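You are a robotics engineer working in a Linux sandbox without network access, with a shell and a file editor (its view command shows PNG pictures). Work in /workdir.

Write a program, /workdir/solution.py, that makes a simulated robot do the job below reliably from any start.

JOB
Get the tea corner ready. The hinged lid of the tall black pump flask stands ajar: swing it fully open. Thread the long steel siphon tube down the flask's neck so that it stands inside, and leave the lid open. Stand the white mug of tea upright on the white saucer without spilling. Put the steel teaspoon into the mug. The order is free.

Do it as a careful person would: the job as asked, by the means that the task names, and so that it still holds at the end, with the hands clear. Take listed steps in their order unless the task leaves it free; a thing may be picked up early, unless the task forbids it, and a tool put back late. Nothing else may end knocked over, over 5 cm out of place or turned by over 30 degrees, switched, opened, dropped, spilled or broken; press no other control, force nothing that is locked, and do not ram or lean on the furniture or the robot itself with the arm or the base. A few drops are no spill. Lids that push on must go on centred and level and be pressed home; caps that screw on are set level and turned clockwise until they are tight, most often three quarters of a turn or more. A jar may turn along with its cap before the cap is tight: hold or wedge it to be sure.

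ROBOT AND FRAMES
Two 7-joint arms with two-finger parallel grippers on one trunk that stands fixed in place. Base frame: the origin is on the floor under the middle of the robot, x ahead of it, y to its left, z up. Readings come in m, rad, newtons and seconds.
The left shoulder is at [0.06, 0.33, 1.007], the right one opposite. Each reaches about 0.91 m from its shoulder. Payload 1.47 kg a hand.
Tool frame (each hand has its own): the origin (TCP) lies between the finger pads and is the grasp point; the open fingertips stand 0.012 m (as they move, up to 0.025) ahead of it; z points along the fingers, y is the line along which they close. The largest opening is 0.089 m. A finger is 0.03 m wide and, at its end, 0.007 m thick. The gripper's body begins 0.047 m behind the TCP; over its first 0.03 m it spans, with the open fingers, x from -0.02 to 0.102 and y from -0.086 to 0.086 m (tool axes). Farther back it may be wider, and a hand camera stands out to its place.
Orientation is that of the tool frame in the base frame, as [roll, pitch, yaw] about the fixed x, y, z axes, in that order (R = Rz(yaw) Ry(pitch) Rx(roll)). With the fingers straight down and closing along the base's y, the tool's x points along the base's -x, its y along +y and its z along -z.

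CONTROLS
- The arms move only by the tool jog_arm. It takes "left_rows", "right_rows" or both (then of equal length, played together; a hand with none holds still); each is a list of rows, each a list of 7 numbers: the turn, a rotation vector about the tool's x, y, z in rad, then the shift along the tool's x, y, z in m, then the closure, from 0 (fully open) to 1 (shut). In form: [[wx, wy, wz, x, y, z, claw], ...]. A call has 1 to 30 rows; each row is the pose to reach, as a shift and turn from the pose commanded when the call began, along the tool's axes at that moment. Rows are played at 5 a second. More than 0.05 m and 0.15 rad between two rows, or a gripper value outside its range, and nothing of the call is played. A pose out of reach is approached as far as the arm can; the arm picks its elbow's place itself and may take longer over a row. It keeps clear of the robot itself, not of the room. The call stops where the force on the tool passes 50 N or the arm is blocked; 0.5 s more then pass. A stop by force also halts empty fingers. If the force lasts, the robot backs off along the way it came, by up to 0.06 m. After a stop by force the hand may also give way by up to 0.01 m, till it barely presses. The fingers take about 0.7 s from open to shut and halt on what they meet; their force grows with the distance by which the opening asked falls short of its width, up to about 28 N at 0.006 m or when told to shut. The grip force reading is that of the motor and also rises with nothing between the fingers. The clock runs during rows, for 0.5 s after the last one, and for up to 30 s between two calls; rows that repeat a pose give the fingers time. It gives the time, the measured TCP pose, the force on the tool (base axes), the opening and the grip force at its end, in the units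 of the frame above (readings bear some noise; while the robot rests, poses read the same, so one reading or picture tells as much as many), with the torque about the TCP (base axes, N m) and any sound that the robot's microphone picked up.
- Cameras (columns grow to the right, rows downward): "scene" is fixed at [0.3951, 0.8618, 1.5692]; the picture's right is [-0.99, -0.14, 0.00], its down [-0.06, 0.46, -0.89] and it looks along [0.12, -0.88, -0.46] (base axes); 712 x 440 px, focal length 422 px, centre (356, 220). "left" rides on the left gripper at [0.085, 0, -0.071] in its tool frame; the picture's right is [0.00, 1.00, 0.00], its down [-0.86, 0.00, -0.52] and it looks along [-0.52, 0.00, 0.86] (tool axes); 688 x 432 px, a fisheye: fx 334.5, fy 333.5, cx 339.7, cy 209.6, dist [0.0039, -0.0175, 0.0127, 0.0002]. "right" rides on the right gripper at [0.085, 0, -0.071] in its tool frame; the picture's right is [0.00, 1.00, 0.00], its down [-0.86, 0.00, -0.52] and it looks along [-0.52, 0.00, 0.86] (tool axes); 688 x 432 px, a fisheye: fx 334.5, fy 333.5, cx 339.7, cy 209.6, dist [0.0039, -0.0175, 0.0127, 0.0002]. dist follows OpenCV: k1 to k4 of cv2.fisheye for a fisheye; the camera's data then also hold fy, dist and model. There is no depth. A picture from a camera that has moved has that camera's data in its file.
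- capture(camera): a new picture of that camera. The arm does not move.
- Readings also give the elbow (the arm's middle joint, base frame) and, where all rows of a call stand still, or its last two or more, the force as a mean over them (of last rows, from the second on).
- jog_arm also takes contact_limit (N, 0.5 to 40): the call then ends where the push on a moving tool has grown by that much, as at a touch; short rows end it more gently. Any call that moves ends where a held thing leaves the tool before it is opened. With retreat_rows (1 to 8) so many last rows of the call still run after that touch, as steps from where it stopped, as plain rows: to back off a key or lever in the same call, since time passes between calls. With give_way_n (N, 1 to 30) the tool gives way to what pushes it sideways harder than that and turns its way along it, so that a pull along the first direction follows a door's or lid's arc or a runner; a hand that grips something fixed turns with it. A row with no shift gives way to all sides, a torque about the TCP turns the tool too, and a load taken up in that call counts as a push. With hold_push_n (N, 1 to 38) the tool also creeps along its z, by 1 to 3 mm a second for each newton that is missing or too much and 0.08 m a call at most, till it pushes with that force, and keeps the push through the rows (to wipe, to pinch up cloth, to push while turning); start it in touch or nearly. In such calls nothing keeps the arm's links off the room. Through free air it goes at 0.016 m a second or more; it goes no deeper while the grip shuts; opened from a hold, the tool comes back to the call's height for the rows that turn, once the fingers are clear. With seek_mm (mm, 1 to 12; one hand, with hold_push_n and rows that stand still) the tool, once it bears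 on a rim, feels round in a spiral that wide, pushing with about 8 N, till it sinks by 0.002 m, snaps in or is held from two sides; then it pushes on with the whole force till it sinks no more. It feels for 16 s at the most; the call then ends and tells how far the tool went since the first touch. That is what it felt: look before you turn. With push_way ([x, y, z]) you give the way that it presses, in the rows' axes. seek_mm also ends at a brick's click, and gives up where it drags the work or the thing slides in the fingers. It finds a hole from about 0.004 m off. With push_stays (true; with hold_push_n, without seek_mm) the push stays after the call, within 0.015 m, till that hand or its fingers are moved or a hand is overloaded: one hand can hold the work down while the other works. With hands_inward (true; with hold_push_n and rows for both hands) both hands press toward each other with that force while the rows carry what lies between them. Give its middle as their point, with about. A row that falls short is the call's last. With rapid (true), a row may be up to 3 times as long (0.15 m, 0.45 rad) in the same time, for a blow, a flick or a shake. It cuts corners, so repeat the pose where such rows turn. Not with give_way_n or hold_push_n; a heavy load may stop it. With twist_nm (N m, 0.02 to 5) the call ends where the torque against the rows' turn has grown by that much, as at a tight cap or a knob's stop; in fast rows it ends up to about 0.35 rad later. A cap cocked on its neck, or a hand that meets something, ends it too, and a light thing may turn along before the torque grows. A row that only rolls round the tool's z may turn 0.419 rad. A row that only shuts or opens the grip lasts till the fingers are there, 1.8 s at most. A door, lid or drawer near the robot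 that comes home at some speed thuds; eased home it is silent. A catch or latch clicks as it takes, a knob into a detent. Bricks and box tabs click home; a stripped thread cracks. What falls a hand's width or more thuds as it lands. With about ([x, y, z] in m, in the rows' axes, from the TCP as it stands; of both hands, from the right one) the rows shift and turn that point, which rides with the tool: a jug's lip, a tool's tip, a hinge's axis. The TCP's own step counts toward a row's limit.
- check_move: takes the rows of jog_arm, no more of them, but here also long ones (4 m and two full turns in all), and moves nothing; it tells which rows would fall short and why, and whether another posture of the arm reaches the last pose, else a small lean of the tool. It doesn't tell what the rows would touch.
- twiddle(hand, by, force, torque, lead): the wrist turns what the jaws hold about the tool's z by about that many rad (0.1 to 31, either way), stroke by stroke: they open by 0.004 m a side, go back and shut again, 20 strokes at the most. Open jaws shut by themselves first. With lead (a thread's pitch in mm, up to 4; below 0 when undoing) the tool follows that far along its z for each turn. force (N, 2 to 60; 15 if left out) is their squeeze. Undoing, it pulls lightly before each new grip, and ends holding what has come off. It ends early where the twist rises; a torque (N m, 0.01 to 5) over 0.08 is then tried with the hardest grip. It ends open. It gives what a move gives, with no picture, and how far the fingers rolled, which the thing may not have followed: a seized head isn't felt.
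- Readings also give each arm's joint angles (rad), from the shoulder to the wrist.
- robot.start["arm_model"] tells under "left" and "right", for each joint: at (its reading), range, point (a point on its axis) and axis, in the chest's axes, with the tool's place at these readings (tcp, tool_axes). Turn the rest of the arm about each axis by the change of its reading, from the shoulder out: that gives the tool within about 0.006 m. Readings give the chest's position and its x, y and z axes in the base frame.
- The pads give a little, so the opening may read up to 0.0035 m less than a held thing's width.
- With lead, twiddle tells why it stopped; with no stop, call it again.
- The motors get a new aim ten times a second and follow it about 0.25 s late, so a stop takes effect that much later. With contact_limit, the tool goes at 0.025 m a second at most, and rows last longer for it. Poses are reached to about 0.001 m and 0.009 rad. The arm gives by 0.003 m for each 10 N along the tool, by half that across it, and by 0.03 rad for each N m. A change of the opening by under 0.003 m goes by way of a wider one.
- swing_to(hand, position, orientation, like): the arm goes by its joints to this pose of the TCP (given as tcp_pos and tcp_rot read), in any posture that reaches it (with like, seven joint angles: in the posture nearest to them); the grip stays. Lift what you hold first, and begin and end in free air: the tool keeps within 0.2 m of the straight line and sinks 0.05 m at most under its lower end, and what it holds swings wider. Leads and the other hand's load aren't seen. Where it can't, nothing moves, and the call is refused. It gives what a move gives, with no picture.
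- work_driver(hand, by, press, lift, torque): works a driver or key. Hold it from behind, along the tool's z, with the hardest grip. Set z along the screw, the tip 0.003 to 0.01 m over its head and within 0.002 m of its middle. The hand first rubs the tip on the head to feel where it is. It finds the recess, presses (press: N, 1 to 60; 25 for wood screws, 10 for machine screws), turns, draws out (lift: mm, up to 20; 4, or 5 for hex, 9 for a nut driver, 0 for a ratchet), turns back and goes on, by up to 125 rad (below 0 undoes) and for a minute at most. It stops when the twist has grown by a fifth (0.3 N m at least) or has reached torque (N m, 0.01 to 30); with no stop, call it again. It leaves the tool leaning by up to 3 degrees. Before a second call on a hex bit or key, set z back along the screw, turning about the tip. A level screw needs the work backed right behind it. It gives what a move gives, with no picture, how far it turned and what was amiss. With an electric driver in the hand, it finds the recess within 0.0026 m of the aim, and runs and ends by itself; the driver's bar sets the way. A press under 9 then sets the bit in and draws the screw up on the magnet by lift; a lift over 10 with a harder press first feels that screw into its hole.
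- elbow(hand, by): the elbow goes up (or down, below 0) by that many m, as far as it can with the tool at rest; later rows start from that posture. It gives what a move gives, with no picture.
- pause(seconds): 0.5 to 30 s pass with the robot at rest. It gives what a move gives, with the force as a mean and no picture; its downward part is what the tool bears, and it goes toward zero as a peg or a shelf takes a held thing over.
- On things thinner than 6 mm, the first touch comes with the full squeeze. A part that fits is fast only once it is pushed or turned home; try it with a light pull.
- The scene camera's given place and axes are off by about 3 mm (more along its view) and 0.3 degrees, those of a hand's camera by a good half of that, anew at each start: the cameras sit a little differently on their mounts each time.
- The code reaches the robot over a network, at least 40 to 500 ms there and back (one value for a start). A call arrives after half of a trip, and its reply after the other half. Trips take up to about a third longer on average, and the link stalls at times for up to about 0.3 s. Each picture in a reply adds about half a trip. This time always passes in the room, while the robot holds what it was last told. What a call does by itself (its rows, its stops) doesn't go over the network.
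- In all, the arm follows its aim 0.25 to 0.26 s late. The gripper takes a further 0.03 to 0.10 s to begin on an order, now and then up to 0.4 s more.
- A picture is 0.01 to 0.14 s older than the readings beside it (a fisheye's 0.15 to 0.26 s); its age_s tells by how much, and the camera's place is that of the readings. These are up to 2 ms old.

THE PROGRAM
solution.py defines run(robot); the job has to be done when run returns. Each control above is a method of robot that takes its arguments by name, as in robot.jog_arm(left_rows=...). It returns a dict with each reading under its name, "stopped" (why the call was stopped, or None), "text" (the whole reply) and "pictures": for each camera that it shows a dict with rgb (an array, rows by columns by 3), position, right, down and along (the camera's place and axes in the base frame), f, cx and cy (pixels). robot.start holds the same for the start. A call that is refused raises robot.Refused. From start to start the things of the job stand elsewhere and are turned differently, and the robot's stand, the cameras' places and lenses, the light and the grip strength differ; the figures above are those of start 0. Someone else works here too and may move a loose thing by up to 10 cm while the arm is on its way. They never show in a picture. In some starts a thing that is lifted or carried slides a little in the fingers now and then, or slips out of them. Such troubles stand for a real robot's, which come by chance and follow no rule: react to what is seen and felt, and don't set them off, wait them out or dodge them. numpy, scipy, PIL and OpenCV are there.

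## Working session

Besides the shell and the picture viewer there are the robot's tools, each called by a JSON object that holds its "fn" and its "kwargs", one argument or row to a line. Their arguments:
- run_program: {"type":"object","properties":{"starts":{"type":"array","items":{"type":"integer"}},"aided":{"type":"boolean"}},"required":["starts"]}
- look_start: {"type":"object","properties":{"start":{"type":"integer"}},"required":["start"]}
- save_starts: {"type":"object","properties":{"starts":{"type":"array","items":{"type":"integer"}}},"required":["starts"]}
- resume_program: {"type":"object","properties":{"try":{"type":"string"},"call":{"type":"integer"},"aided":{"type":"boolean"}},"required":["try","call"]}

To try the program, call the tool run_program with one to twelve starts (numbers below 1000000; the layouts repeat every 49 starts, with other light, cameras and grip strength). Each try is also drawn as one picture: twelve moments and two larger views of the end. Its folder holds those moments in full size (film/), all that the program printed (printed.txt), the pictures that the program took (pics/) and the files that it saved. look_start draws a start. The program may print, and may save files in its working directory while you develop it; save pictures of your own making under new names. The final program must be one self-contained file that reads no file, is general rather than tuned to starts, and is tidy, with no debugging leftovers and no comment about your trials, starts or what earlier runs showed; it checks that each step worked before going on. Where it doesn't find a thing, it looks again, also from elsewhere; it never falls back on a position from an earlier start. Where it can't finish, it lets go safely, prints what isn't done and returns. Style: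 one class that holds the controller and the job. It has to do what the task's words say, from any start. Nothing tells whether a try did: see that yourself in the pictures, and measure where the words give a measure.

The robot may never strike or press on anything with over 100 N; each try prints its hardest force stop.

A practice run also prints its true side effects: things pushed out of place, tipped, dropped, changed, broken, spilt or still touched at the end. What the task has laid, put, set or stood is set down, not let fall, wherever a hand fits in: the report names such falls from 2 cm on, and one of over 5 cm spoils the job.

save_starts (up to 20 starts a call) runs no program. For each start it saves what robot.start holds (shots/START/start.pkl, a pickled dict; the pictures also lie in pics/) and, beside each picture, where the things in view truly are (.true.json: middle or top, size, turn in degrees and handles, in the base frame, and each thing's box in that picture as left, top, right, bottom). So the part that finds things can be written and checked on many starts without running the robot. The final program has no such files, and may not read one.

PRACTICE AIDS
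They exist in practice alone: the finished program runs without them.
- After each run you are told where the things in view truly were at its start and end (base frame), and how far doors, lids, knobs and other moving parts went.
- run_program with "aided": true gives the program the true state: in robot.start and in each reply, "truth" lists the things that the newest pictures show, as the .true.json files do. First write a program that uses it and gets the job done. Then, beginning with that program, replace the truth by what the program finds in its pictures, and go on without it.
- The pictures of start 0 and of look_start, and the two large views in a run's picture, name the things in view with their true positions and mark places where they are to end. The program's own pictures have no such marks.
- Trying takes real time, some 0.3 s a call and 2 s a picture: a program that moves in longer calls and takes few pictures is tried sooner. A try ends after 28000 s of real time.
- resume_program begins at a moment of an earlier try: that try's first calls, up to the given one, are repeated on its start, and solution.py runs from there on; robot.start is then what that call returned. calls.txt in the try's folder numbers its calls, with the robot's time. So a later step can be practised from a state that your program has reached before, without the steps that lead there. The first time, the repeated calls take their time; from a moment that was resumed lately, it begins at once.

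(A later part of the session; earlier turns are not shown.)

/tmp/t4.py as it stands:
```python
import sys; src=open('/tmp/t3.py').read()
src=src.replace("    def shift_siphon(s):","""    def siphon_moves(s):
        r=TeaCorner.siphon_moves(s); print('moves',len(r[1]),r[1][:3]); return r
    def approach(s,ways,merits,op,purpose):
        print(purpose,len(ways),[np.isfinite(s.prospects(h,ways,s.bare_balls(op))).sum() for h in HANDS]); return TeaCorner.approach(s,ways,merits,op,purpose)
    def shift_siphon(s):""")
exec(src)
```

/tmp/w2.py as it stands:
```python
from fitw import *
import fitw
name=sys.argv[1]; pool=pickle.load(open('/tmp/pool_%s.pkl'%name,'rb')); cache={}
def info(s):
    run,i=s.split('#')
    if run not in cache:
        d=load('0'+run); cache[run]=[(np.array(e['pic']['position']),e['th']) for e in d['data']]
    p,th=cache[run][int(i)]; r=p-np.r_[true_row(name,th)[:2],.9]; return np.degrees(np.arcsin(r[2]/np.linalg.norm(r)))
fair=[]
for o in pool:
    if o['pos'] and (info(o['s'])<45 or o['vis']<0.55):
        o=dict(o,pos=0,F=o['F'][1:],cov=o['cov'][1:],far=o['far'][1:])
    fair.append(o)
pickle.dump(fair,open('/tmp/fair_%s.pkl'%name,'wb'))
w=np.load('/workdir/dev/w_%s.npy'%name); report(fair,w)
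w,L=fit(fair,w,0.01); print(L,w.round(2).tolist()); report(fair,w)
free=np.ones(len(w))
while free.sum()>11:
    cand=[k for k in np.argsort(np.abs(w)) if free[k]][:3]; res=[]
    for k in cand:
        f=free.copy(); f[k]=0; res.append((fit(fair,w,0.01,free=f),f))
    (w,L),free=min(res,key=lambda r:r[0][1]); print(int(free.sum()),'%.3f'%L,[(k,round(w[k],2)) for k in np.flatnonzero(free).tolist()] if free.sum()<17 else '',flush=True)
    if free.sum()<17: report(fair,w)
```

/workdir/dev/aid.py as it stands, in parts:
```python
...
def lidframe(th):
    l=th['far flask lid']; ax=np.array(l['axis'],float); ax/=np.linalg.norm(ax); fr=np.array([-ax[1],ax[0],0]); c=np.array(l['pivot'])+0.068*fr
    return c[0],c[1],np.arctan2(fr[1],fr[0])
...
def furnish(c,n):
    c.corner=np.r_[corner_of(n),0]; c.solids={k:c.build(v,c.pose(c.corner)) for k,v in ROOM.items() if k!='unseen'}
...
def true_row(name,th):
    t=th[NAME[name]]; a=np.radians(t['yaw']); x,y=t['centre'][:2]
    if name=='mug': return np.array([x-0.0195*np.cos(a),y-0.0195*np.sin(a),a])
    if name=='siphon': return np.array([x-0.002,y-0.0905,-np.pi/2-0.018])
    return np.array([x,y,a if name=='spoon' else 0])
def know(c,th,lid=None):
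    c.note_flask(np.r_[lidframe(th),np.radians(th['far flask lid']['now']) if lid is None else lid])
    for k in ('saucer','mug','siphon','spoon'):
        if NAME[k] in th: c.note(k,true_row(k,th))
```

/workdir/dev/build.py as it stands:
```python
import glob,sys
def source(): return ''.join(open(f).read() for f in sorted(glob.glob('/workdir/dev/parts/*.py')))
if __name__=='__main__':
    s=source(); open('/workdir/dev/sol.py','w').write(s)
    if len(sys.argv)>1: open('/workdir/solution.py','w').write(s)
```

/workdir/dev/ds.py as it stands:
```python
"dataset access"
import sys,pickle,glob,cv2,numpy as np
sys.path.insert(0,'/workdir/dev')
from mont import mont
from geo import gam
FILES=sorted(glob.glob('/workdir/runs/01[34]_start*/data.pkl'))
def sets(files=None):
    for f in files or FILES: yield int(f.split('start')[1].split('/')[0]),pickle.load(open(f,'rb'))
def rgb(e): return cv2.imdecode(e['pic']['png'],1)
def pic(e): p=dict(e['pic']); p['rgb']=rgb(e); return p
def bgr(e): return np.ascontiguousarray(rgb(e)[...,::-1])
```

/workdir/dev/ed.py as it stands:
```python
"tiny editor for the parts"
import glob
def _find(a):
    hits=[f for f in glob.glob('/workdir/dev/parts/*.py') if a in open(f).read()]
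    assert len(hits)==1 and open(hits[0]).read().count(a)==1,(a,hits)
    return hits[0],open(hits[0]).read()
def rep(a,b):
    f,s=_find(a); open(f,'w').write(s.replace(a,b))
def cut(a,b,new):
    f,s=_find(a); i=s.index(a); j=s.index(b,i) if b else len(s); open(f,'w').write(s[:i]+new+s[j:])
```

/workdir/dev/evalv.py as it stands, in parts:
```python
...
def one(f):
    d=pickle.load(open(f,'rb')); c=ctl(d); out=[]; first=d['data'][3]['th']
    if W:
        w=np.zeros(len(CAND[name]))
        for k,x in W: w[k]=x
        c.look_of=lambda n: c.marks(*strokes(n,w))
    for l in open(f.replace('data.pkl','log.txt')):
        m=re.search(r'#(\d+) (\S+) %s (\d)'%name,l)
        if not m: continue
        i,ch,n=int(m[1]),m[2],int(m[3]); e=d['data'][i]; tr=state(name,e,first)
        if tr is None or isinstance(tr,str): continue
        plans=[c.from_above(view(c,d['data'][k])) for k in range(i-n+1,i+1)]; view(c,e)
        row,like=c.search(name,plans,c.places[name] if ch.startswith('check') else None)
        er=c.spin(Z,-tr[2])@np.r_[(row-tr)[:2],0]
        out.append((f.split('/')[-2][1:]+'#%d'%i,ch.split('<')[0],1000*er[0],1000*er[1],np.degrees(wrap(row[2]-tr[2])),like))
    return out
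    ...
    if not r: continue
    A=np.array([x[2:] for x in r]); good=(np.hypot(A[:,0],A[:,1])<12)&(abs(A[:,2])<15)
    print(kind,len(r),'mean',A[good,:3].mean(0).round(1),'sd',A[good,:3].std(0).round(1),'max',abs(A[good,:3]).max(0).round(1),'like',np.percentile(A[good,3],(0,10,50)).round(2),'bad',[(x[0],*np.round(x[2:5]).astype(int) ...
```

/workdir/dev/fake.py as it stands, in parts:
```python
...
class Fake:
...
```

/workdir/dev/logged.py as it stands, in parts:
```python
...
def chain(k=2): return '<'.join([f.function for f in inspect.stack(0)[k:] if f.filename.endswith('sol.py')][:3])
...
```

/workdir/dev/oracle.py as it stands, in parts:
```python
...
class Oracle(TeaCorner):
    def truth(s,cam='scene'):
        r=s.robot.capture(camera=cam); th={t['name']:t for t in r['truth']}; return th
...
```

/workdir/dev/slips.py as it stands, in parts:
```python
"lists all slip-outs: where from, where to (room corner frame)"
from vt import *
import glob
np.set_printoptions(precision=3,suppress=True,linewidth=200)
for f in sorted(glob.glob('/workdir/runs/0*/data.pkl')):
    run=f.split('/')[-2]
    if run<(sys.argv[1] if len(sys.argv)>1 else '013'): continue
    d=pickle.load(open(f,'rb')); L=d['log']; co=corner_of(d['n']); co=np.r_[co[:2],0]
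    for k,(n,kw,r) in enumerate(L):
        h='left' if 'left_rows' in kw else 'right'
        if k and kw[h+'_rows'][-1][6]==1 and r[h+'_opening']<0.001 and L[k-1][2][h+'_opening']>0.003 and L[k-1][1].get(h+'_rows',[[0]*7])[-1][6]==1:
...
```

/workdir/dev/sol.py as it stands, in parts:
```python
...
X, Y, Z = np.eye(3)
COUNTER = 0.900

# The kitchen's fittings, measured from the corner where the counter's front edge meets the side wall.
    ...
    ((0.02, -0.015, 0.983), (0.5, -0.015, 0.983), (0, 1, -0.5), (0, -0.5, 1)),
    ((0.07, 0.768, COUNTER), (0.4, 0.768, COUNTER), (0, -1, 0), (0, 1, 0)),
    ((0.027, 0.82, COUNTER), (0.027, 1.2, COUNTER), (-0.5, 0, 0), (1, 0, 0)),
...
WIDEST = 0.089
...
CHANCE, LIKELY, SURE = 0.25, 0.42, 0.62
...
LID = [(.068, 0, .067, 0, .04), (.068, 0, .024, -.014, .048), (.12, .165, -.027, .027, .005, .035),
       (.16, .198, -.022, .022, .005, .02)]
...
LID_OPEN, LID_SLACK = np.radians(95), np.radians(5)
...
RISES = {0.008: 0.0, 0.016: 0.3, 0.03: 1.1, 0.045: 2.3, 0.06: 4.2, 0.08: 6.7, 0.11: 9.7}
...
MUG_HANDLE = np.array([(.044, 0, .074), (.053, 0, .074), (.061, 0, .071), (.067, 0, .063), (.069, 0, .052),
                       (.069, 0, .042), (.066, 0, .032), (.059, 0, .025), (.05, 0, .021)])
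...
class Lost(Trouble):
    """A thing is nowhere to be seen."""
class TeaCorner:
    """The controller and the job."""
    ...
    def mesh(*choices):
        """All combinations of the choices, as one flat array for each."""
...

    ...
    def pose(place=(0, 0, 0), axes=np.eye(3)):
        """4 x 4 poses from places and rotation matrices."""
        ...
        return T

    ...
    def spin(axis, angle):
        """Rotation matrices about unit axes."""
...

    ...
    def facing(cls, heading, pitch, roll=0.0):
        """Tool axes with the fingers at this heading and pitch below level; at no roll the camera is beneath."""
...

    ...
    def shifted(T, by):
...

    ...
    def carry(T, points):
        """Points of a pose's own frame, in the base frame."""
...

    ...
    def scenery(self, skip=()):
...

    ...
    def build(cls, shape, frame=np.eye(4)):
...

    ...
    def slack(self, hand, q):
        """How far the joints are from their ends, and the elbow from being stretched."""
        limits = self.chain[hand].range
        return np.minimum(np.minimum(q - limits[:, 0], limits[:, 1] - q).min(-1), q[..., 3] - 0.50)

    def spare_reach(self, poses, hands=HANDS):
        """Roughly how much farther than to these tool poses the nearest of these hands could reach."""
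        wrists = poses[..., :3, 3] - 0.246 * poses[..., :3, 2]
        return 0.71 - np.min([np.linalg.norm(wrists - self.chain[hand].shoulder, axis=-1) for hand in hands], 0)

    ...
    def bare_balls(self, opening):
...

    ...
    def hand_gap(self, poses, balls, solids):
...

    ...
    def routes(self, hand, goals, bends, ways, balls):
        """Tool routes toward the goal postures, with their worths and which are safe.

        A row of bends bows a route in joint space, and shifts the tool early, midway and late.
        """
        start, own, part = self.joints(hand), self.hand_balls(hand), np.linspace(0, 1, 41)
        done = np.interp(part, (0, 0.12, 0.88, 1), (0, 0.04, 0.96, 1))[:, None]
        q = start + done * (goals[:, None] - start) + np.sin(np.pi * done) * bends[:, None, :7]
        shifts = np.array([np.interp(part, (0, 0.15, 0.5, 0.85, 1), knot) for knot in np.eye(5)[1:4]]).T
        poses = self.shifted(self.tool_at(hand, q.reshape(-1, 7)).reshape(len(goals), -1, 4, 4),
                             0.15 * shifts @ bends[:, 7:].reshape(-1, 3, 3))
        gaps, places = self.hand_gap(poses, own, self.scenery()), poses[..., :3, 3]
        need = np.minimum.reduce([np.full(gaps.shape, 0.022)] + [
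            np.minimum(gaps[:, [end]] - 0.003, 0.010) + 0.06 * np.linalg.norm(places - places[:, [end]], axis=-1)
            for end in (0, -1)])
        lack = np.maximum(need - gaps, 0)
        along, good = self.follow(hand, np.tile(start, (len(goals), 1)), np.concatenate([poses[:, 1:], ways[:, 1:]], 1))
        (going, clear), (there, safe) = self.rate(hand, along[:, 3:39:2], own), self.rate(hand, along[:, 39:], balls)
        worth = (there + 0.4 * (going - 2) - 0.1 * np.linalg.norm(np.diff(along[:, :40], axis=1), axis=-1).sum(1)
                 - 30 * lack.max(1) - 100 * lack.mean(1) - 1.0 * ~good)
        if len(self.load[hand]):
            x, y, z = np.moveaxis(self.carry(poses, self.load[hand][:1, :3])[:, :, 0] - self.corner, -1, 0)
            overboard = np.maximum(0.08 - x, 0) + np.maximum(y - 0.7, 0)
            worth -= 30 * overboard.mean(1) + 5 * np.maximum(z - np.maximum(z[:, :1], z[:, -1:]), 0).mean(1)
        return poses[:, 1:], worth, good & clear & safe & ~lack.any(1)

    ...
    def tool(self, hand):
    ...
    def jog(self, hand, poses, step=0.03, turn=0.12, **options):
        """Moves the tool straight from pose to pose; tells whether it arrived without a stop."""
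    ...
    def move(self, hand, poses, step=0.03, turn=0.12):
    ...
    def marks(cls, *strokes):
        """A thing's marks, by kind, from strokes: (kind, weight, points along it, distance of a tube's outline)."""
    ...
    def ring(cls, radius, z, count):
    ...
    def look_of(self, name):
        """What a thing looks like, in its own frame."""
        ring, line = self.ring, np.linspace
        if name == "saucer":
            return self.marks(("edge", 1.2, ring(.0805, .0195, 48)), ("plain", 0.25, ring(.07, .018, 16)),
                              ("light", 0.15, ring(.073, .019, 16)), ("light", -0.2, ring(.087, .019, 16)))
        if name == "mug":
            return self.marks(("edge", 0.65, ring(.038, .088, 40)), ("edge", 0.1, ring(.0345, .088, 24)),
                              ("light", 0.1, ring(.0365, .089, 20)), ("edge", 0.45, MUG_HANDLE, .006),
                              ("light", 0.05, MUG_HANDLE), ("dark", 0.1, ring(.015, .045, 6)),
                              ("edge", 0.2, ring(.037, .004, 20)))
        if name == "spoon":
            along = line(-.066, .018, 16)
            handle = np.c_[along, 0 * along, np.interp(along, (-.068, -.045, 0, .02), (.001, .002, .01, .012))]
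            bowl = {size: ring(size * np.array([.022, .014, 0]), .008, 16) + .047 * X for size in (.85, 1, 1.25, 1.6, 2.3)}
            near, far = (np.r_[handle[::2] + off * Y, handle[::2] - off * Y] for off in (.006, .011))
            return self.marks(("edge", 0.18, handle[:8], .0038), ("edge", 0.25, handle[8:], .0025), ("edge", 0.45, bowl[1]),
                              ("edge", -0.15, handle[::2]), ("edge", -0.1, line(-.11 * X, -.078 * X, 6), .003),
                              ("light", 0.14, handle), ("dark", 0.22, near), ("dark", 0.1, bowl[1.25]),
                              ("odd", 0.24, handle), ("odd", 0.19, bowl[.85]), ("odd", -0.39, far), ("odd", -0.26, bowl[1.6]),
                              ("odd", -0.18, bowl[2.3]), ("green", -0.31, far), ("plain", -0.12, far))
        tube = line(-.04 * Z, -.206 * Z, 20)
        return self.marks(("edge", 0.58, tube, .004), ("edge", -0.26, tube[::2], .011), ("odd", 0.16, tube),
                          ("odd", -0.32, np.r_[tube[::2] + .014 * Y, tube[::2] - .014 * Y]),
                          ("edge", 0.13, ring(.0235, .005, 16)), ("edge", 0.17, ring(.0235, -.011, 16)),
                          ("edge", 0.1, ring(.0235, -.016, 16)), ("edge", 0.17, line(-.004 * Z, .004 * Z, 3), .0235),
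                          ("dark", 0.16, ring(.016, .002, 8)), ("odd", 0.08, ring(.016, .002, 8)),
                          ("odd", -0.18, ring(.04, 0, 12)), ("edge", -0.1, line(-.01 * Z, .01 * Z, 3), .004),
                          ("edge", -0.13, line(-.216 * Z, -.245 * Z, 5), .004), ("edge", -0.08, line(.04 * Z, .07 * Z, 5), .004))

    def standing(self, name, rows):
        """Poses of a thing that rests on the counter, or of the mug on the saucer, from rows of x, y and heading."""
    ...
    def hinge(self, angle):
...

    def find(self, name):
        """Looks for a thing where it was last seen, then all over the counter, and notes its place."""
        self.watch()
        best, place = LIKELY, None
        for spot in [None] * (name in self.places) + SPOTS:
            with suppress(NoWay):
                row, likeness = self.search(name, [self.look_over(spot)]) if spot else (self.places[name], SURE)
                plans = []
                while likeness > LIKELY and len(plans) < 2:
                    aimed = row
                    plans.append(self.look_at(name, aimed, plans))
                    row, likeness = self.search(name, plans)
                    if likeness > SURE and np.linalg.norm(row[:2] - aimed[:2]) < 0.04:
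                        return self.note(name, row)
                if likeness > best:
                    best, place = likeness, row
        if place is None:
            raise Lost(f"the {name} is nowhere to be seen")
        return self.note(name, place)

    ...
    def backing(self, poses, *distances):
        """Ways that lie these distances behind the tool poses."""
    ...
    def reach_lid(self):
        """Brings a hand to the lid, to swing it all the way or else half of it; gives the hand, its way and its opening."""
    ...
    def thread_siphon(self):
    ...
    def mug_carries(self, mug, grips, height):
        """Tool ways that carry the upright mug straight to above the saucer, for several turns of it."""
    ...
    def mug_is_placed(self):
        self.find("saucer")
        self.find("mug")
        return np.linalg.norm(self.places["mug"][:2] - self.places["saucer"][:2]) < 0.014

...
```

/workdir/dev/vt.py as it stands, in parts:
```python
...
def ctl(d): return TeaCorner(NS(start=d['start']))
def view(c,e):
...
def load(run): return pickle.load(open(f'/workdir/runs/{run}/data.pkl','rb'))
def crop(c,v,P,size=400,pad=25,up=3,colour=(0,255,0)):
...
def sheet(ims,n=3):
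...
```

```bash
cd /workdir; ls /tmp/*.py /tmp/par.sh | tr '\n' ' '; cat /tmp/par.sh; cat dev/fake.py; cat /tmp/t5.py; cat /tmp/t2.py
```

```text
/tmp/a.py /tmp/a1.py /tmp/a2.py /tmp/c1.py /tmp/c2.py /tmp/e.py /tmp/e1.py /tmp/e2.py /tmp/e3.py /tmp/edit.py /tmp/feas.py /tmp/feas2.py /tmp/par.sh /tmp/s1.py /tmp/t1.py /tmp/t10.py /tmp/t11.py /tmp/t12.py /tmp/t13.py /tmp/t14.py /tmp/t2.py /tmp/t3.py /tmp/t4.py /tmp/t5.py /tmp/t6.py /tmp/t7.py /tmp/t8.py /tmp/t9.py /tmp/v1.py /tmp/v10.py /tmp/v11.py /tmp/v12.py /tmp/v13.py /tmp/v14.py /tmp/v2.py /tmp/v3.py /tmp/v4.py /tmp/v5.py /tmp/v6.py /tmp/v7.py /tmp/v8.py /tmp/v9.py /tmp/w1.py /tmp/w2.py /tmp/w3.py export OMP_NUM_THREADS=1 OPENBLAS_NUM_THREADS=1
f=$1; shift
if [ $# -eq 0 ]; then set -- $(seq 0 48); fi
a=();b=();k=0; for s in "$@"; do if [ $((k%2)) -eq 0 ]; then a+=($s); else b+=($s); fi; k=$((k+1)); done
python3 $f "${a[@]}" > /tmp/o1 2>&1 &
if [ ${#b[@]} -gt 0 ]; then python3 $f "${b[@]}" > /tmp/o2 2>&1; else : > /tmp/o2; fi
wait
cat /tmp/o1 /tmp/o2 | sort -n -s | cut -c1-200
"kinematic stand-in for the robot"
from aid import *
from geo import load
class Fake:
    class Refused(Exception): pass
    def __init__(s,n):
        s.start=load(n); s.now=dict(s.start); s.m=TeaCorner(s); s.calls=0; s.rows=0; s.trail=[]
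    def jog_arm(s,**kw):
        now=dict(s.now); now['stopped']=None; s.calls+=1
        for h in HANDS:
            rows=kw.get(h+'_rows')
            if rows is None: continue
            rows=np.array(rows); s.rows+=len(rows); s.m.now=s.now
            q=s.m.joints(h); T=s.m.tool_at(h,q[None])[0]
            T0=s.m.tool(h)
            way=np.array([T0@s.m.pose(r[3:6],Rotation.from_rotvec(r[:3]).as_matrix()) for r in rows])
            al,good=s.m.follow(h,q[None],way[None]); q=al[0,-1]; T=s.m.tool_at(h,q[None])[0]
            now[h+'_joint angles']=q.tolist(); now[h+'_tcp_pos']=T[:3,3].tolist(); now[h+'_tcp_rot']=Rotation.from_matrix(T[:3,:3]).as_euler('xyz').tolist()
            now[h+'_opening']=WIDEST*(1-rows[-1,6]); s.trail.append((h,al[0]))
        now['time_s']=s.now['time_s']+0.2*len(kw.get("left_rows") or kw.get("right_rows"))+0.8
        s.now=now; return now
"mug and spoon planning with shaken places"
import sys; sys.path.insert(0,'/workdir/dev')
from fake import *
class O(TeaCorner):
    def confirm(s,h): pass
    def check(s,n,h): pass
    def find(s,n): pass
    def watch(s): pass
    def carry_mug(s,h,poses): s.move(h,poses); return True
    def ease(s,h,poses,limit,step=.005): s.move(h,poses); return 0.002
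    def take(s,h,n,way,w): s.move(h,way); s.claw[h]=1-(w[0]+0.008)/WIDEST; s.jog(h,[s.aim[h]]); s.trail=[s.aim[h]]; s.r0=s.robot.rows; s.notes.append(n[:3]+':'+h[0])
    def let_go(s,h,o,way):
        s.notes.append('rows %d'%(s.robot.rows-s.r0)); TeaCorner.let_go(s,h,o,way)
for s in [int(a) for a in sys.argv[1:]] or range(49):
    f=Fake(s%49); c=O(f); c.notes=[]; furnish(c,s%49); th=truth(s%49); know(c,th,LID_OPEN); del c.solids['siphon']; rng=np.random.default_rng(s); line='%2d'%s
    c.note('mug',c.places['mug']+np.r_[rng.normal(0,.003,2),0])
    try: c.place_mug()
    except Trouble as e: line+=' MUG '+str(e)[-16:]; c.note('mug',np.r_[c.places['saucer'][:2],0]); c.held=None; c.load={h:np.zeros((0,4)) for h in HANDS}
    p=c.places['spoon']
    while s>=49:
        a=rng.uniform(-3.14,3.14); row=p+np.r_[rng.uniform(.03,.1)*np.array([np.cos(a),np.sin(a)]),0]
        if c.hand_gap(c.standing('spoon',row[None]),SPOON_BALLS,c.scenery(['counter','spoon']))[0]>0.003: c.note('spoon',row); break
    try: c.place_spoon()
    except Trouble as e: line+=' SPOON '+str(e)[-16:]+str(np.round(c.places['spoon']-c.corner,2))
    print(line,*c.notes[::2],*c.notes[3:],flush=True)
import sys; sys.path.insert(0,'/workdir/dev')
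from fake import *
class O(TeaCorner):
    def confirm(s,h): pass
    def find(s,n): pass
    def watch(s): pass
    def capture(s,h):
        T=s.tool(h); return SimpleNamespace(position=s.carry(T,CAMERA_AT))
    def take(s,h,n,way,w): s.move(h,way); s.claw[h]=1-(w[0]+0.008)/WIDEST; s.jog(h,[s.aim[h]]); s.trail=[s.aim[h]]; s.notes.append(n[:3]+':'+h[0])
    def reach_neck(s,h):
        r0=s.robot.rows; w=TeaCorner.reach_neck(s,h); s.noz=np.degrees(np.arccos(-s.unit((w[-2]@np.linalg.inv(s.grip))[:3,0]*(1,1,0))@s.frames['flask'][:3,0])); s.notes.append('r%.0f'%(1000*list(RISES)[11-len(w)])); return w
    def rod_match(s,v,P,r):
        h=[h for h in HANDS if len(s.load[h])][0]; d=P.mean((0,1))-v.position; Q=P[len(P)//2]; L=Q[:,None]+(v.position-Q)[:,None]*np.linspace(.05,.9,30)[:,None]; vis=((s.ball_gap(L,np.zeros(30),*s.limb(h,False))>0)&(s.gap(s.scenery(),L,np.zeros(30))>0)).mean(); sc=s.unit(Q.mean(0)-s.robot.start['pictures']['scene']['position']); s.notes.append('view %.2f %.2f vis %.2f scene %.2f z %.0f noz %.0f'%(abs(s.unit(d)@s.aim[h][:3,1]),np.linalg.norm(d),vis,abs(sc@s.aim[h][:3,1]),np.degrees(np.arctan2(*s.aim[h][[1,0],2])),s.noz)); return np.zeros(len(P))
for s in [int(a) for a in sys.argv[1:]] or range(49):
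    f=Fake(s); c=O(f); c.notes=[]; furnish(c,s); th=truth(s); know(c,th); t0=time.time(); line='%2d %4d '%(s,np.degrees(lidframe(th)[2]))
    know(c,th,LID_OPEN); t0=time.time()
    try: c.thread_siphon()
    except Trouble as e: line+=str(e)
    print(line,*c.notes,'%.0fs'%(time.time()-t0),flush=True)
```

```bash
cd /workdir; cat > /tmp/c3.py <<'E'
from vt import *
np.set_printoptions(precision=3,suppress=True,linewidth=200)
d=load('022_start362'); c=ctl(d)
k=[i for i,e in enumerate(d['data']) if 436<e['now']['time_s']<452]; print([(i,d['data'][i]['tag']) for i in k])
e=d['data'][k[2]]; view(c,e); print({n:(p-np.r_[c.corner[:2],0]) for n,p in c.places.items()},list(c.solids)); 
for h in HANDS: c.aim[h]=c.tool(h)
self=c
heading, pitch, roll = self.mesh(np.arange(24) * np.pi / 12, np.radians([88, 72, 56]), (0, np.pi))
axes = self.facing(heading, pitch, roll)
grips = self.pose((MUG_HEIGHT - 0.036 + 0.05 * np.cos(pitch) ** 2)[:, None] * Z, axes)
reaches, balls = self.backing(self.frames["mug"] @ grips, 0.09, 0.045, 0.0), self.bare_balls(WIDEST)
free = (self.hand_gap(reaches, balls, self.solids["mug"]).min(1) > 0.003) & (np.abs(np.sin(heading)) < 0.8)
print(free.sum(),(self.hand_gap(reaches[free], balls, self.scenery(["mug"])).min(1)>0.008).sum())
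carries, merit = self.mug_carries(self.frames["mug"], grips[free], MUG_CARRY); print(carries.shape)
for n,s in c.solids.items(): print(n,c.hand_gap(c.shifted(c.frames['mug'],MUG_CARRY*Z)[None],MUG_BALLS,s))
E
dev/py /tmp/c3.py; dev/lg 022_start362 | sed -n '/ 430 129/,/ 461 147/p'
```

```text
[(62, 'look<look_at<find'), (63, 'watch<find<mug_is_placed'), (64, 'look<look_at<find'), (65, 'watch<find<mug_is_placed'), (66, 'look<look_at<find'), (67, 'watch<find<mug_is_placed')]
{'mug': array([0.304, 0.685, 0.751]), 'saucer': array([0.137, 0.67 , 0.   ]), 'siphon': array([0.223, 0.653, 3.008]), 'spoon': array([ 0.195,  0.533, -0.001])} ['counter', 'walls', 'cabinet', 'tap', 'bottles', 'flask', 'lid', 'mug', 'saucer', 'spoon', 'siphon']
84 54
(0, 84, 8, 4, 4)
counter [0.03]
walls [0.05]
cabinet [0.05]
tap [0.05]
bottles [0.05]
flask [0.05]
lid [0.05]
mug [-0.059]
saucer [0.05]
spoon [0.05]
siphon [0.022]
 430 129 #60 find<pick_siphon siphon 1 [725.9 456.7 -150] like 0.37 gap 0.04 
 430 129 !! Trouble: the siphon is nowhere to be seen.
 430 129 == thread_siphon False
 439 132 #62 find<mug saucer 1 [-0.2 1.6 0] like 1.56 gap 1.21 
 444 135 #64 find<mug mug 1 [4.2 1.0 1] like 0.84  
 444 135 !! Trouble: no safe way found to the mug.
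 449 138 #66 find<mug saucer 1 [1.5 1.3 0] like 1.59 gap 1.20 
 453 141 #68 find<mug mug 1 [5.8 0.8 3] like 0.95  
 453 141 !! Trouble: no safe way found to the mug.
 457 144 #70 find<mug saucer 1 [0.4 2.1 0] like 1.53 gap 1.15 
 461 147 #72 find<mug mug 1 [3.2 1.3 0] like 0.96  
```

```bash
cd /workdir; mkdir -p dev/tests; cp /tmp/t2.py /tmp/t3.py /tmp/t4.py /tmp/t5.py /tmp/par.sh dev/tests/; cat > /tmp/e1.py <<'E'
from ed import *
cut('''        """How far the joints are from their ends, and the elbow from being stretched."""''','''    def spare_reach(''','''        """How far the joints are from their ends, the elbow from being stretched, shoulder and wrist from locking."""
        limits, unlocked = self.chain[hand].range, np.hypot(np.sin(q[..., [1, 5]]), np.cos(q[..., [2, 4]]))
        margins = q - limits[:, 0], limits[:, 1] - q, q[..., [3]] - 0.50, 2 * unlocked - (0.5, 0.25)
        return np.concatenate(margins, -1).min(-1)

''')
cut('''            overboard = np.maximum(0.08 - x, 0)''','''        return poses[:, 1:], worth''','''            brink = 0.06 + 0.45 * (z - COUNTER)
            worth -= (30 * np.maximum(brink - x, 0) + 15 * np.maximum(brink + y - SINK, 0) + 3 * (z - z[:, :1])).mean(1)
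''')
rep('''COUNTER = 0.900
''','''COUNTER, SINK = 0.900, 0.768
''')
rep('''((0.07, 0.768, COUNTER), (0.4, 0.768, COUNTER),''','''((0.07, SINK, COUNTER), (0.4, SINK, COUNTER),''')
rep('''        A row of bends bows a route in joint space, and shifts the tool early, midway and late.
''','''        A row of bends bows a route in joint space, and shifts the tool early, midway and late.
        A load is best kept low, and the higher it is, the farther from the counter's edge and the sink.
''')
rep('''        if place is None:
            raise Lost(''','''        if place is None:
            self.solids.pop(name, None)
            raise Lost(''')
E
dev/py /tmp/e1.py; python3 dev/build.py; dev/py /tmp/w2.py mug | sed 's/np.float64//g' | tail -13 | cut -c1-330
```

```text
17 1.284 
16 1.284 [(0, (0.51)), (1, (0.35)), (2, (0.09)), (3, (0.64)), (6, (0.17)), (8, (-0.05)), (9, (-0.05)), (10, (0.05)), (12, (0.18)), (15, (0.07)), (16, (-0.05)), (17, (0.21)), (20, (0.11)), (23, (-0.07)), (25, (-0.08)), (26, (-0.17))]
pos 357 wrong ['15_start131#24', '15_start131#31', '15_start131#46', '16_start44#24', '16_start44#25', '16_start44#32', '16_start67#31', '16_start67#32'] like [0.32 0.61 0.91 1.11] gap [-0.12  0.03  0.15] neg [0.36 0.51 0.63 0.75]
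15 1.288 [(0, (0.48)), (1, (0.35)), (2, (0.07)), (3, (0.64)), (6, (0.18)), (9, (-0.05)), (10, (0.05)), (12, (0.19)), (15, (0.07)), (16, (-0.05)), (17, (0.21)), (20, (0.11)), (23, (-0.01)), (25, (-0.08)), (26, (-0.17))]
pos 357 wrong ['15_start131#24', '15_start131#31', '15_start131#46', '16_start44#24', '16_start44#25', '16_start44#32', '16_start67#31', '16_start67#32'] like [0.33 0.61 0.91 1.11] gap [-0.11  0.03  0.15] neg [0.37 0.51 0.63 0.74]
14 1.288 [(0, (0.48)), (1, (0.35)), (2, (0.07)), (3, (0.64)), (6, (0.18)), (9, (-0.05)), (10, (0.05)), (12, (0.19)), (15, (0.07)), (16, (-0.05)), (17, (0.21)), (20, (0.11)), (25, (-0.08)), (26, (-0.17))]
pos 357 wrong ['15_start131#24', '15_start131#31', '15_start131#46', '16_start44#24', '16_start44#25', '16_start44#32', '16_start67#31', '16_start67#32'] like [0.33 0.62 0.9  1.11] gap [-0.11  0.03  0.15] neg [0.37 0.5  0.63 0.75]
13 1.292 [(0, (0.5)), (1, (0.34)), (2, (0.06)), (3, (0.63)), (6, (0.18)), (9, (-0.05)), (10, (0.05)), (12, (0.2)), (15, (0.08)), (17, (0.21)), (20, (0.11)), (25, (-0.08)), (26, (-0.17))]
pos 357 wrong ['15_start131#24', '15_start131#31', '15_start131#46', '16_start146#24', '16_start44#24', '16_start44#25', '16_start44#32', '16_start67#31'] like [0.34 0.62 0.89 1.09] gap [-0.13  0.03  0.15] neg [0.36 0.51 0.64 0.78]
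12 1.298 [(0, (0.5)), (1, (0.4)), (3, (0.63)), (6, (0.2)), (9, (-0.05)), (10, (0.05)), (12, (0.22)), (15, (0.09)), (17, (0.22)), (20, (0.09)), (25, (-0.09)), (26, (-0.17))]
pos 357 wrong ['15_start131#24', '15_start131#31', '15_start131#46', '16_start44#24', '16_start44#25', '16_start44#32', '16_start67#31', '16_start67#32'] like [0.33 0.63 0.88 1.09] gap [-0.12  0.02  0.15] neg [0.36 0.51 0.63 0.82]
11 1.305 [(0, (0.51)), (1, (0.41)), (3, (0.64)), (6, (0.2)), (9, (-0.04)), (12, (0.23)), (15, (0.09)), (17, (0.27)), (20, (0.08)), (25, (-0.09)), (26, (-0.18))]
pos 357 wrong ['15_start131#24', '15_start131#31', '15_start131#46', '16_start146#24', '16_start44#24', '16_start44#25', '16_start44#32', '16_start67#31'] like [0.28 0.61 0.89 1.09] gap [-0.12  0.02  0.16] neg [0.36 0.52 0.67 0.85]
```

```bash
cd /workdir; sed -i 's/(abs(A\[:,2\])<15)/(abs(A[:,2])<(15 if name!="mug" else 999))/; s/if not g\])$/if not g][:12],"turned",(abs(A[good,2])>20).sum())/' dev/evalv.py; dev/py dev/evalv.py mug '02*'; W="[(0,.5),(1,.33),(2,.06),(3,.6),(6,.18),(12,.2),(15,.08),(17,.2),(20,.1),(25,-.08),(26,-.17)]" dev/py dev/evalv.py mug '02*'
```

```text
survey 17 mean [ 0.8 -0.5 -1.9] sd [3.4 2.3 8.4] max [ 8.2  4.3 30. ] like [0.54 0.6  0.75] bad [] turned 1
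find 107 mean [-0.1 -0.3  2.7] sd [ 2.5  2.  36. ] max [  7.6   5.2 178. ] like [0.56 0.69 0.84] bad [] turned 10
check 36 mean [ 1.  -0.5 -4.4] sd [ 3.   1.5 16.4] max [ 8.9  4.3 75.4] like [0.25 0.41 0.71] bad [('21_start360#27', -14, -93, -117, 0.71)] turned 2
survey 17 mean [ 1.2 -0.5  4.9] sd [ 2.8  1.9 16.5] max [ 7.2  3.8 70.1] like [0.66 0.7  0.91] bad [] turned 1
find 107 mean [ 0.4 -0.1  3.8] sd [ 2.   2.  36.8] max [  5.6   5.6 164.3] like [0.76 0.86 1.08] bad [] turned 9
check 36 mean [  0.9  -0.3 -12.7] sd [ 2.4  1.5 49. ] max [  6.8   4.5 138. ] like [0.34 0.56 0.82] bad [] turned 7
```

```bash
cd /workdir; cat >> dev/evalv.py <<'E'
if name=='mug': print([(x[0],int(x[4]),round(float(x[5]),2)) for x in R if abs(x[4])>12 and x[1]!='check' and not x[6]])
E
sed -i "s/np.degrees(wrap(row\[2\]-tr\[2\])),like))/np.degrees(wrap(row[2]-tr[2])),like,e['th']['mug']['centre'][2]>0.949))/; s/A=np.array(\[x\[2:\] for x in r\])/A=np.array([x[2:6] for x in r])/" dev/evalv.py; dev/py dev/evalv.py mug | tail -1; W="[(0,.5),(1,.33),(2,.06),(3,.6),(6,.18),(12,.2),(15,.08),(17,.2),(20,.1),(25,-.08),(26,-.17)]" dev/py dev/evalv.py mug | tail -1
```

```text
[('20_start402#25', 172, 0.91), ('21_start356#1', -15, 0.55), ('21_start356#25', 163, 0.89), ('21_start358#1', -29, 0.7)]
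[('21_start356#1', 70, 0.66), ('21_start356#25', 163, 1.12), ('22_start362#64', 118, 0.99)]
```

```bash
cd /workdir; cat > /tmp/w1.py <<'E'
from vt import *
ims=[]
for s in ['020_start402#25','021_start356#25','022_start362#64','021_start356#1','021_start358#1','021_start360#27']:
    run,i=s.split('#'); d=load(run); c=ctl(d); e=d['data'][int(i)]; v=view(c,e); tr=true_row('mug',e['th'])
    P=c.carry(c.standing('mug',tr[None])[0],np.r_[MUG_HANDLE,c.ring(.038,.088,8)])
    im=crop(c,v,P,size=330,pad=30); cv2.putText(im,s+' '+e['tag'][:12],(4,14),0,0.45,(0,255,255),1); ims.append(im); print(s,np.round((v.position-np.r_[tr[:2],.9])@c.spin(Z,tr[2]),2))
sheet(ims,3)
E
dev/py /tmp/w1.py; dev/lg 020_start402 | sed -n '/#25/,/== place_mug/p';dev/lg 021_start356 | sed -n '/#25/,/== place_mug/p'
```

```text
020_start402#25 [-0.03 -0.03  0.3 ]
021_start356#25 [-0.08 -0.03  0.31]
022_start362#64 [-0.09 -0.02  0.27]
021_start356#1 [-0.06 -0.34  0.38]
021_start358#1 [0.02 0.25 0.37]
021_start360#27 [-0.09  0.    0.17]
 204 66 #25 find<mug mug 1 [3.8 0.9 173] like 0.91  
 212 68 #26 check<take<pick_mug mug 1 [0.6 -0.7 1] like 0.94 gap 0.50 vis 1.00
 217 70 #27 check<take<pick_mug mug 1 [-0.6 -0.7 0] like 0.77 gap 0.35 vis 0.97
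 223 72 hold left mug 0.0778
 238 84 #28 check<place_mug saucer 1 [0.4 1.2 0] like 1.16 gap 0.70 vis 0.58
 243 85 ease place_mug left short 0.013 [-0.5, -1.2, -1.9]
 251 90 #30 find<mug saucer 1 [1.1 0.2 0] like 1.37 gap 0.92 
 254 93 #32 find<mug mug 1 [3.9 1.5 -2] like 1.01  
 254 93 == place_mug True
 194 67 #25 find<mug mug 1 [0.9 -0.3 163] like 0.89  
 209 71 #26 check<take<pick_mug mug 1 [-3.1 3.6 -1] like 0.71 gap 0.27 vis 1.00
 213 73 #27 check<take<pick_mug mug 1 [-4.4 2.7 -1] like 0.66 gap 0.26 vis 1.00
 218 75 hold left mug 0.0782
 232 87 #28 check<place_mug saucer 1 [1.1 0.1 0] like 1.02 gap 0.62 vis 0.58
 236 88 ease place_mug left short 0.014 [-0.7, 0.0, -1.8]
 243 93 #30 find<mug saucer 1 [-2.0 3.1 0] like 1.15 gap 0.67 
 245 96 #32 find<mug mug 1 [1.5 0.5 0] like 0.99  
 245 96 == place_mug True
```

View /workdir/view/m.png

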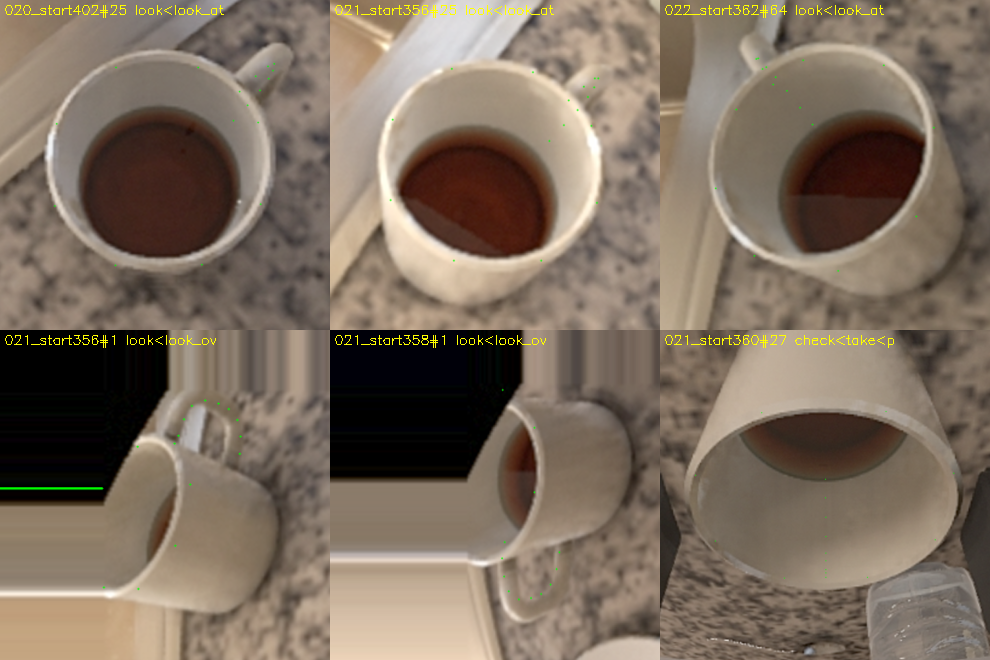

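```bash
cd /workdir; cat > /tmp/e1.py <<'E'
from ed import *
cut('''            return self.marks(("edge", 0.65, ring(.038, .088, 40)),''','''        if name == "spoon":
            along''','''            return self.marks(("edge", 0.47, ring(.038, .088, 40)), ("edge", 0.3, ring(.0345, .088, 24)),
                              ("light", 0.06, ring(.0365, .089, 20)), ("odd", 0.18, ring(.0365, .089, 20)),
                              ("edge", 0.55, MUG_HANDLE, .006), ("edge", -0.16, MUG_HANDLE, .013), ("dark", -0.07, MUG_HANDLE),
                              ("edge", 0.17, ring(.037, .004, 20)), ("edge", 0.18, ring(.034, .048, 16)),
                              ("dark", 0.09, ring(.026, .045, 10)), ("odd", 0.07, ring(.015, .045, 6)))
''')
rep('''    def find(self, name):
        """Looks for a thing where it was last seen, then all over the counter, and notes its place."""''','''    def find(self, name, sides=1):
        """Looks for a thing from one side or two where it was last seen, then all over the counter, and notes its place."""''')
rep('''                    if likeness > SURE and np.linalg.norm(row[:2] - aimed[:2]) < 0.04:''','''                    if len(plans) >= sides and likeness > SURE and np.linalg.norm(row[:2] - aimed[:2]) < 0.04:''')
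rep('''        self.find("saucer")
        self.find("mug")
''','''        self.find("saucer")
        self.find("mug", 2)
''')
E
dev/py /tmp/e1.py; python3 dev/build.py; cat > dev/tests/t6.py <<'E'
"siphon routes: how far from the edge when high"
import sys; sys.path.insert(0,'/workdir/dev')
from fake import *
class O(TeaCorner):
    def confirm(s,h): pass
    def find(s,n,k=1): pass
    def watch(s): pass
    def take(s,h,n,way,w): s.move(h,way); s.claw[h]=1-(w[0]+0.008)/WIDEST; s.jog(h,[s.aim[h]]); s.trail=[s.aim[h]]; s.notes.append(n[:3]+':'+h[0])
    def swing_lid(s):
        h,way,o,goal=s.reach_lid(); s.move(h,way); s.notes.append('lid:%s%.0f/%.0f'%(h[0],o*1000,np.degrees(goal))); s.lid=min(goal,LID_OPEN); s.solids['lid']=s.build(LID,s.hinge(s.lid))
    def reach_neck(s,h):
        w=TeaCorner.reach_neck(s,h); P=np.array(s.trail)[:,:3,3]-s.corner; high=P[:,2]>1.15
        s.notes.append('r%.0f rows %d high %d xmin %.2f risky %d'%(1000*list(RISES)[11-len(w)],len(P),high.sum(),P[high,0].min(),(P[:,0]<0.03+0.35*(P[:,2]-.9)).sum())); return w
for s in [int(a) for a in sys.argv[1:]] or range(49):
    f=Fake(s); c=O(f); c.notes=[]; furnish(c,s); th=truth(s); know(c,th); t0=time.time(); line='%2d %4d '%(s,np.degrees(lidframe(th)[2]))
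    try:
        while c.lid<LID_OPEN-0.01: c.swing_lid()
        c.thread_siphon()
    except Trouble as e: line+=str(e)
    print(line,*c.notes,'%.0fs'%(time.time()-t0),flush=True)
E
time bash /tmp/par.sh dev/tests/t6.py > /tmp/t6_new.txt; cat /tmp/t6_new.txt | sed 's/sip://g; s/rows //; s/high //; s/xmin //; s/risky //' | paste - - | column -t -s$'\t'
```

```text
real	4m54.581s
user	8m20.467s
sys	0m18.760s
bash: column: command not found
```

```bash
cd /workdir; sed 's/sip://g; s/rows //; s/high //; s/xmin //; s/risky //; s/lid://g' /tmp/t6_new.txt | paste - -
```

```text
 0   81  r0/96 r r r16 46 19 0.05 26 24s	 1  -91  r0/96 r r16 59 16 0.22 0 9s
 2   24  r0/96 r r45 53 21 0.27 0 9s	 3  -70  r0/96 r r45 55 20 0.14 10 9s
 4   41  r0/96 r r45 57 29 0.20 0 12s	 5    3  l0/96 l r45 68 29 0.18 0 10s
 6   42  l0/96 l r45 47 24 0.20 0 13s	 7  -77  r0/96 r r45 52 23 0.15 11 26s
 8  -78  r0/96 r r80 50 21 0.12 17 32s	 9 -167  r0/96 r r8 47 23 0.26 0 9s
10  -53  r0/96 r r45 57 25 0.11 18 15s	11 -103  r0/96 r r16 53 20 0.16 2 8s
12   86  r0/96 r r8 47 20 0.08 18 17s	13 -148  r0/96 r r16 57 31 0.16 0 10s
14  -59  r75/96 r r45 56 20 0.11 13 13s	15 -102  r0/96 r r16 62 16 0.18 2 15s
16  145  r0/96 r r16 59 24 0.19 0 10s	17  174  r0/96 r r16 60 24 0.22 0 7s
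18   71  l0/96 l r30 50 21 0.19 0 14s	19  -62  r0/96 r r45 82 30 0.14 10 11s
20 -112  r0/96 r r8 46 20 0.19 0 6s	21   -5  r75/96 r r60 57 27 0.18 0 12s
22  163  r0/96 r r8 60 28 0.13 6 7s	23   10  l0/96 r r45 53 24 0.14 0 14s
24 -103  r0/96 r r8 58 24 0.16 0 9s	25   88  r0/96 r r8 54 17 0.09 40 13s
26  124  r0/96 r r8 47 18 0.22 0 7s	27   47  r0/96 r r45 48 20 0.19 0 9s
28  -49 no safe way found into the flask's neck r0/96 r 24s	29   53  r0/96 r r30 47 21 0.16 0 10s
30  -40  r0/96 r r60 79 34 -0.01 60 12s	31  -63  r0/96 r r45 47 21 0.21 0 13s
32  -85  r0/96 r r16 62 21 0.19 0 7s	33 -174  l0/96 r r8 55 23 0.13 0 8s
34   38  r0/96 r r45 52 30 0.25 0 6s	35 -143  r0/96 r r8 51 22 0.18 0 8s
36   44  r0/96 r r45 42 25 0.21 0 7s	37    6  r75/96 l r60 50 27 0.22 0 8s
38   95  r0/96 r r16 44 22 0.02 24 9s	39   75  r0/96 r r16 47 20 0.20 0 7s
40  -79  r0/96 r r8 65 17 0.05 12 7s	41 -119  r0/96 r r16 53 22 0.16 11 6s
42   92  r0/96 r r8 41 17 0.12 12 7s	43  137  r0/96 r r8 47 22 0.15 6 6s
44  -11  r75/96 r r60 59 24 0.22 0 12s	45  -81  r0/96 r r8 65 44 0.19 0 5s
46  118  r0/96 r r8 54 19 0.15 5 6s	47  166  r0/96 r r8 54 26 0.18 0 6s
48   10  r75/65 r0/96 r r45 46 19 0.16 0 11s	
```

```bash
cd /workdir; sed -i 's/f=Fake(s); c=O(f); c.notes=\[\]; furnish(c,s); th=truth(s);/f=Fake(s%49); c=O(f); c.rng=np.random.default_rng(s\/\/49); c.notes=[]; furnish(c,s%49); th=truth(s%49);/; s/line=.%2d %4d .%(s,/line="%2d %4d "%(s%49,/; s/return w$/s.notes.append("end %.2f"%P[-1,0]); return w/' dev/tests/t6.py; time bash /tmp/par.sh dev/tests/t6.py $(for k in 1 2 3 4; do for s in 28 30 25 0 38 40 8; do echo $((s+49*k)); done; done) | sed 's/sip://g; s/rows //; s/high //; s/xmin //; s/risky //; s/lid://g' | paste - -
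```

```text
 0   81  r0/96 r r r16 57 35 0.14 19 end 0.18 19s	 0   81  r0/96 r r r16 52 22 0.09 40 end 0.20 29s
 0   81  r0/96 r r r16 71 20 0.05 38 end 0.12 19s	 0   81  r0/96 r r r16 47 20 0.08 34 end 0.20 26s
 8  -78  r0/96 r r30 57 22 0.02 20 end 0.11 18s	 8  -78  r0/96 r r16 47 20 0.03 20 end 0.11 22s
 8  -78  r0/96 r r30 52 20 0.06 19 end 0.11 21s	 8  -78  r0/96 r r30 45 17 0.05 15 end 0.10 25s
25   88  l0/96 r r16 67 25 0.11 51 end 0.17 13s	25   88  l0/96 r r8 56 19 0.05 41 end 0.16 16s
25   88  r0/96 r r8 52 22 0.01 40 end 0.13 9s	25   88  l0/96 r r8 55 22 0.06 40 end 0.15 17s
28  -49  r0/96 r r45 47 19 0.04 21 end 0.16 9s	28  -49  r0/96 r r45 53 20 0.15 9 end 0.21 13s
28  -49  r0/96 r r45 60 23 0.09 18 end 0.16 9s	28  -49  r0/96 r r60 59 20 0.07 37 end 0.17 23s
30  -40  r0/96 r r60 77 31 0.09 36 end 0.31 11s	30  -40 no safe way found into the flask's neck r0/96 r 35s
30  -40  r0/96 r r80 52 23 0.19 0 end 0.20 17s	30  -40  r0/96 r r80 88 62 -0.09 73 end 0.28 22s
38   95  r0/96 r r8 54 20 0.04 28 end 0.11 11s	38   95  r0/96 r r8 56 23 0.05 24 end 0.13 16s
38   95  r0/96 r r16 81 26 0.16 34 end 0.18 10s	38   95  r0/96 r r8 46 19 0.08 20 end 0.12 16s
40  -79  r0/96 r r8 76 25 0.05 22 end 0.11 9s	40  -79  r0/96 r r8 65 31 0.09 19 end 0.11 11s
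40  -79  r0/96 r r8 78 20 -0.02 54 end 0.11 8s	40  -79  r0/96 r r8 61 23 0.07 21 end 0.11 14s
real	3m59.203s
user	7m24.281s
sys	0m13.608s
```

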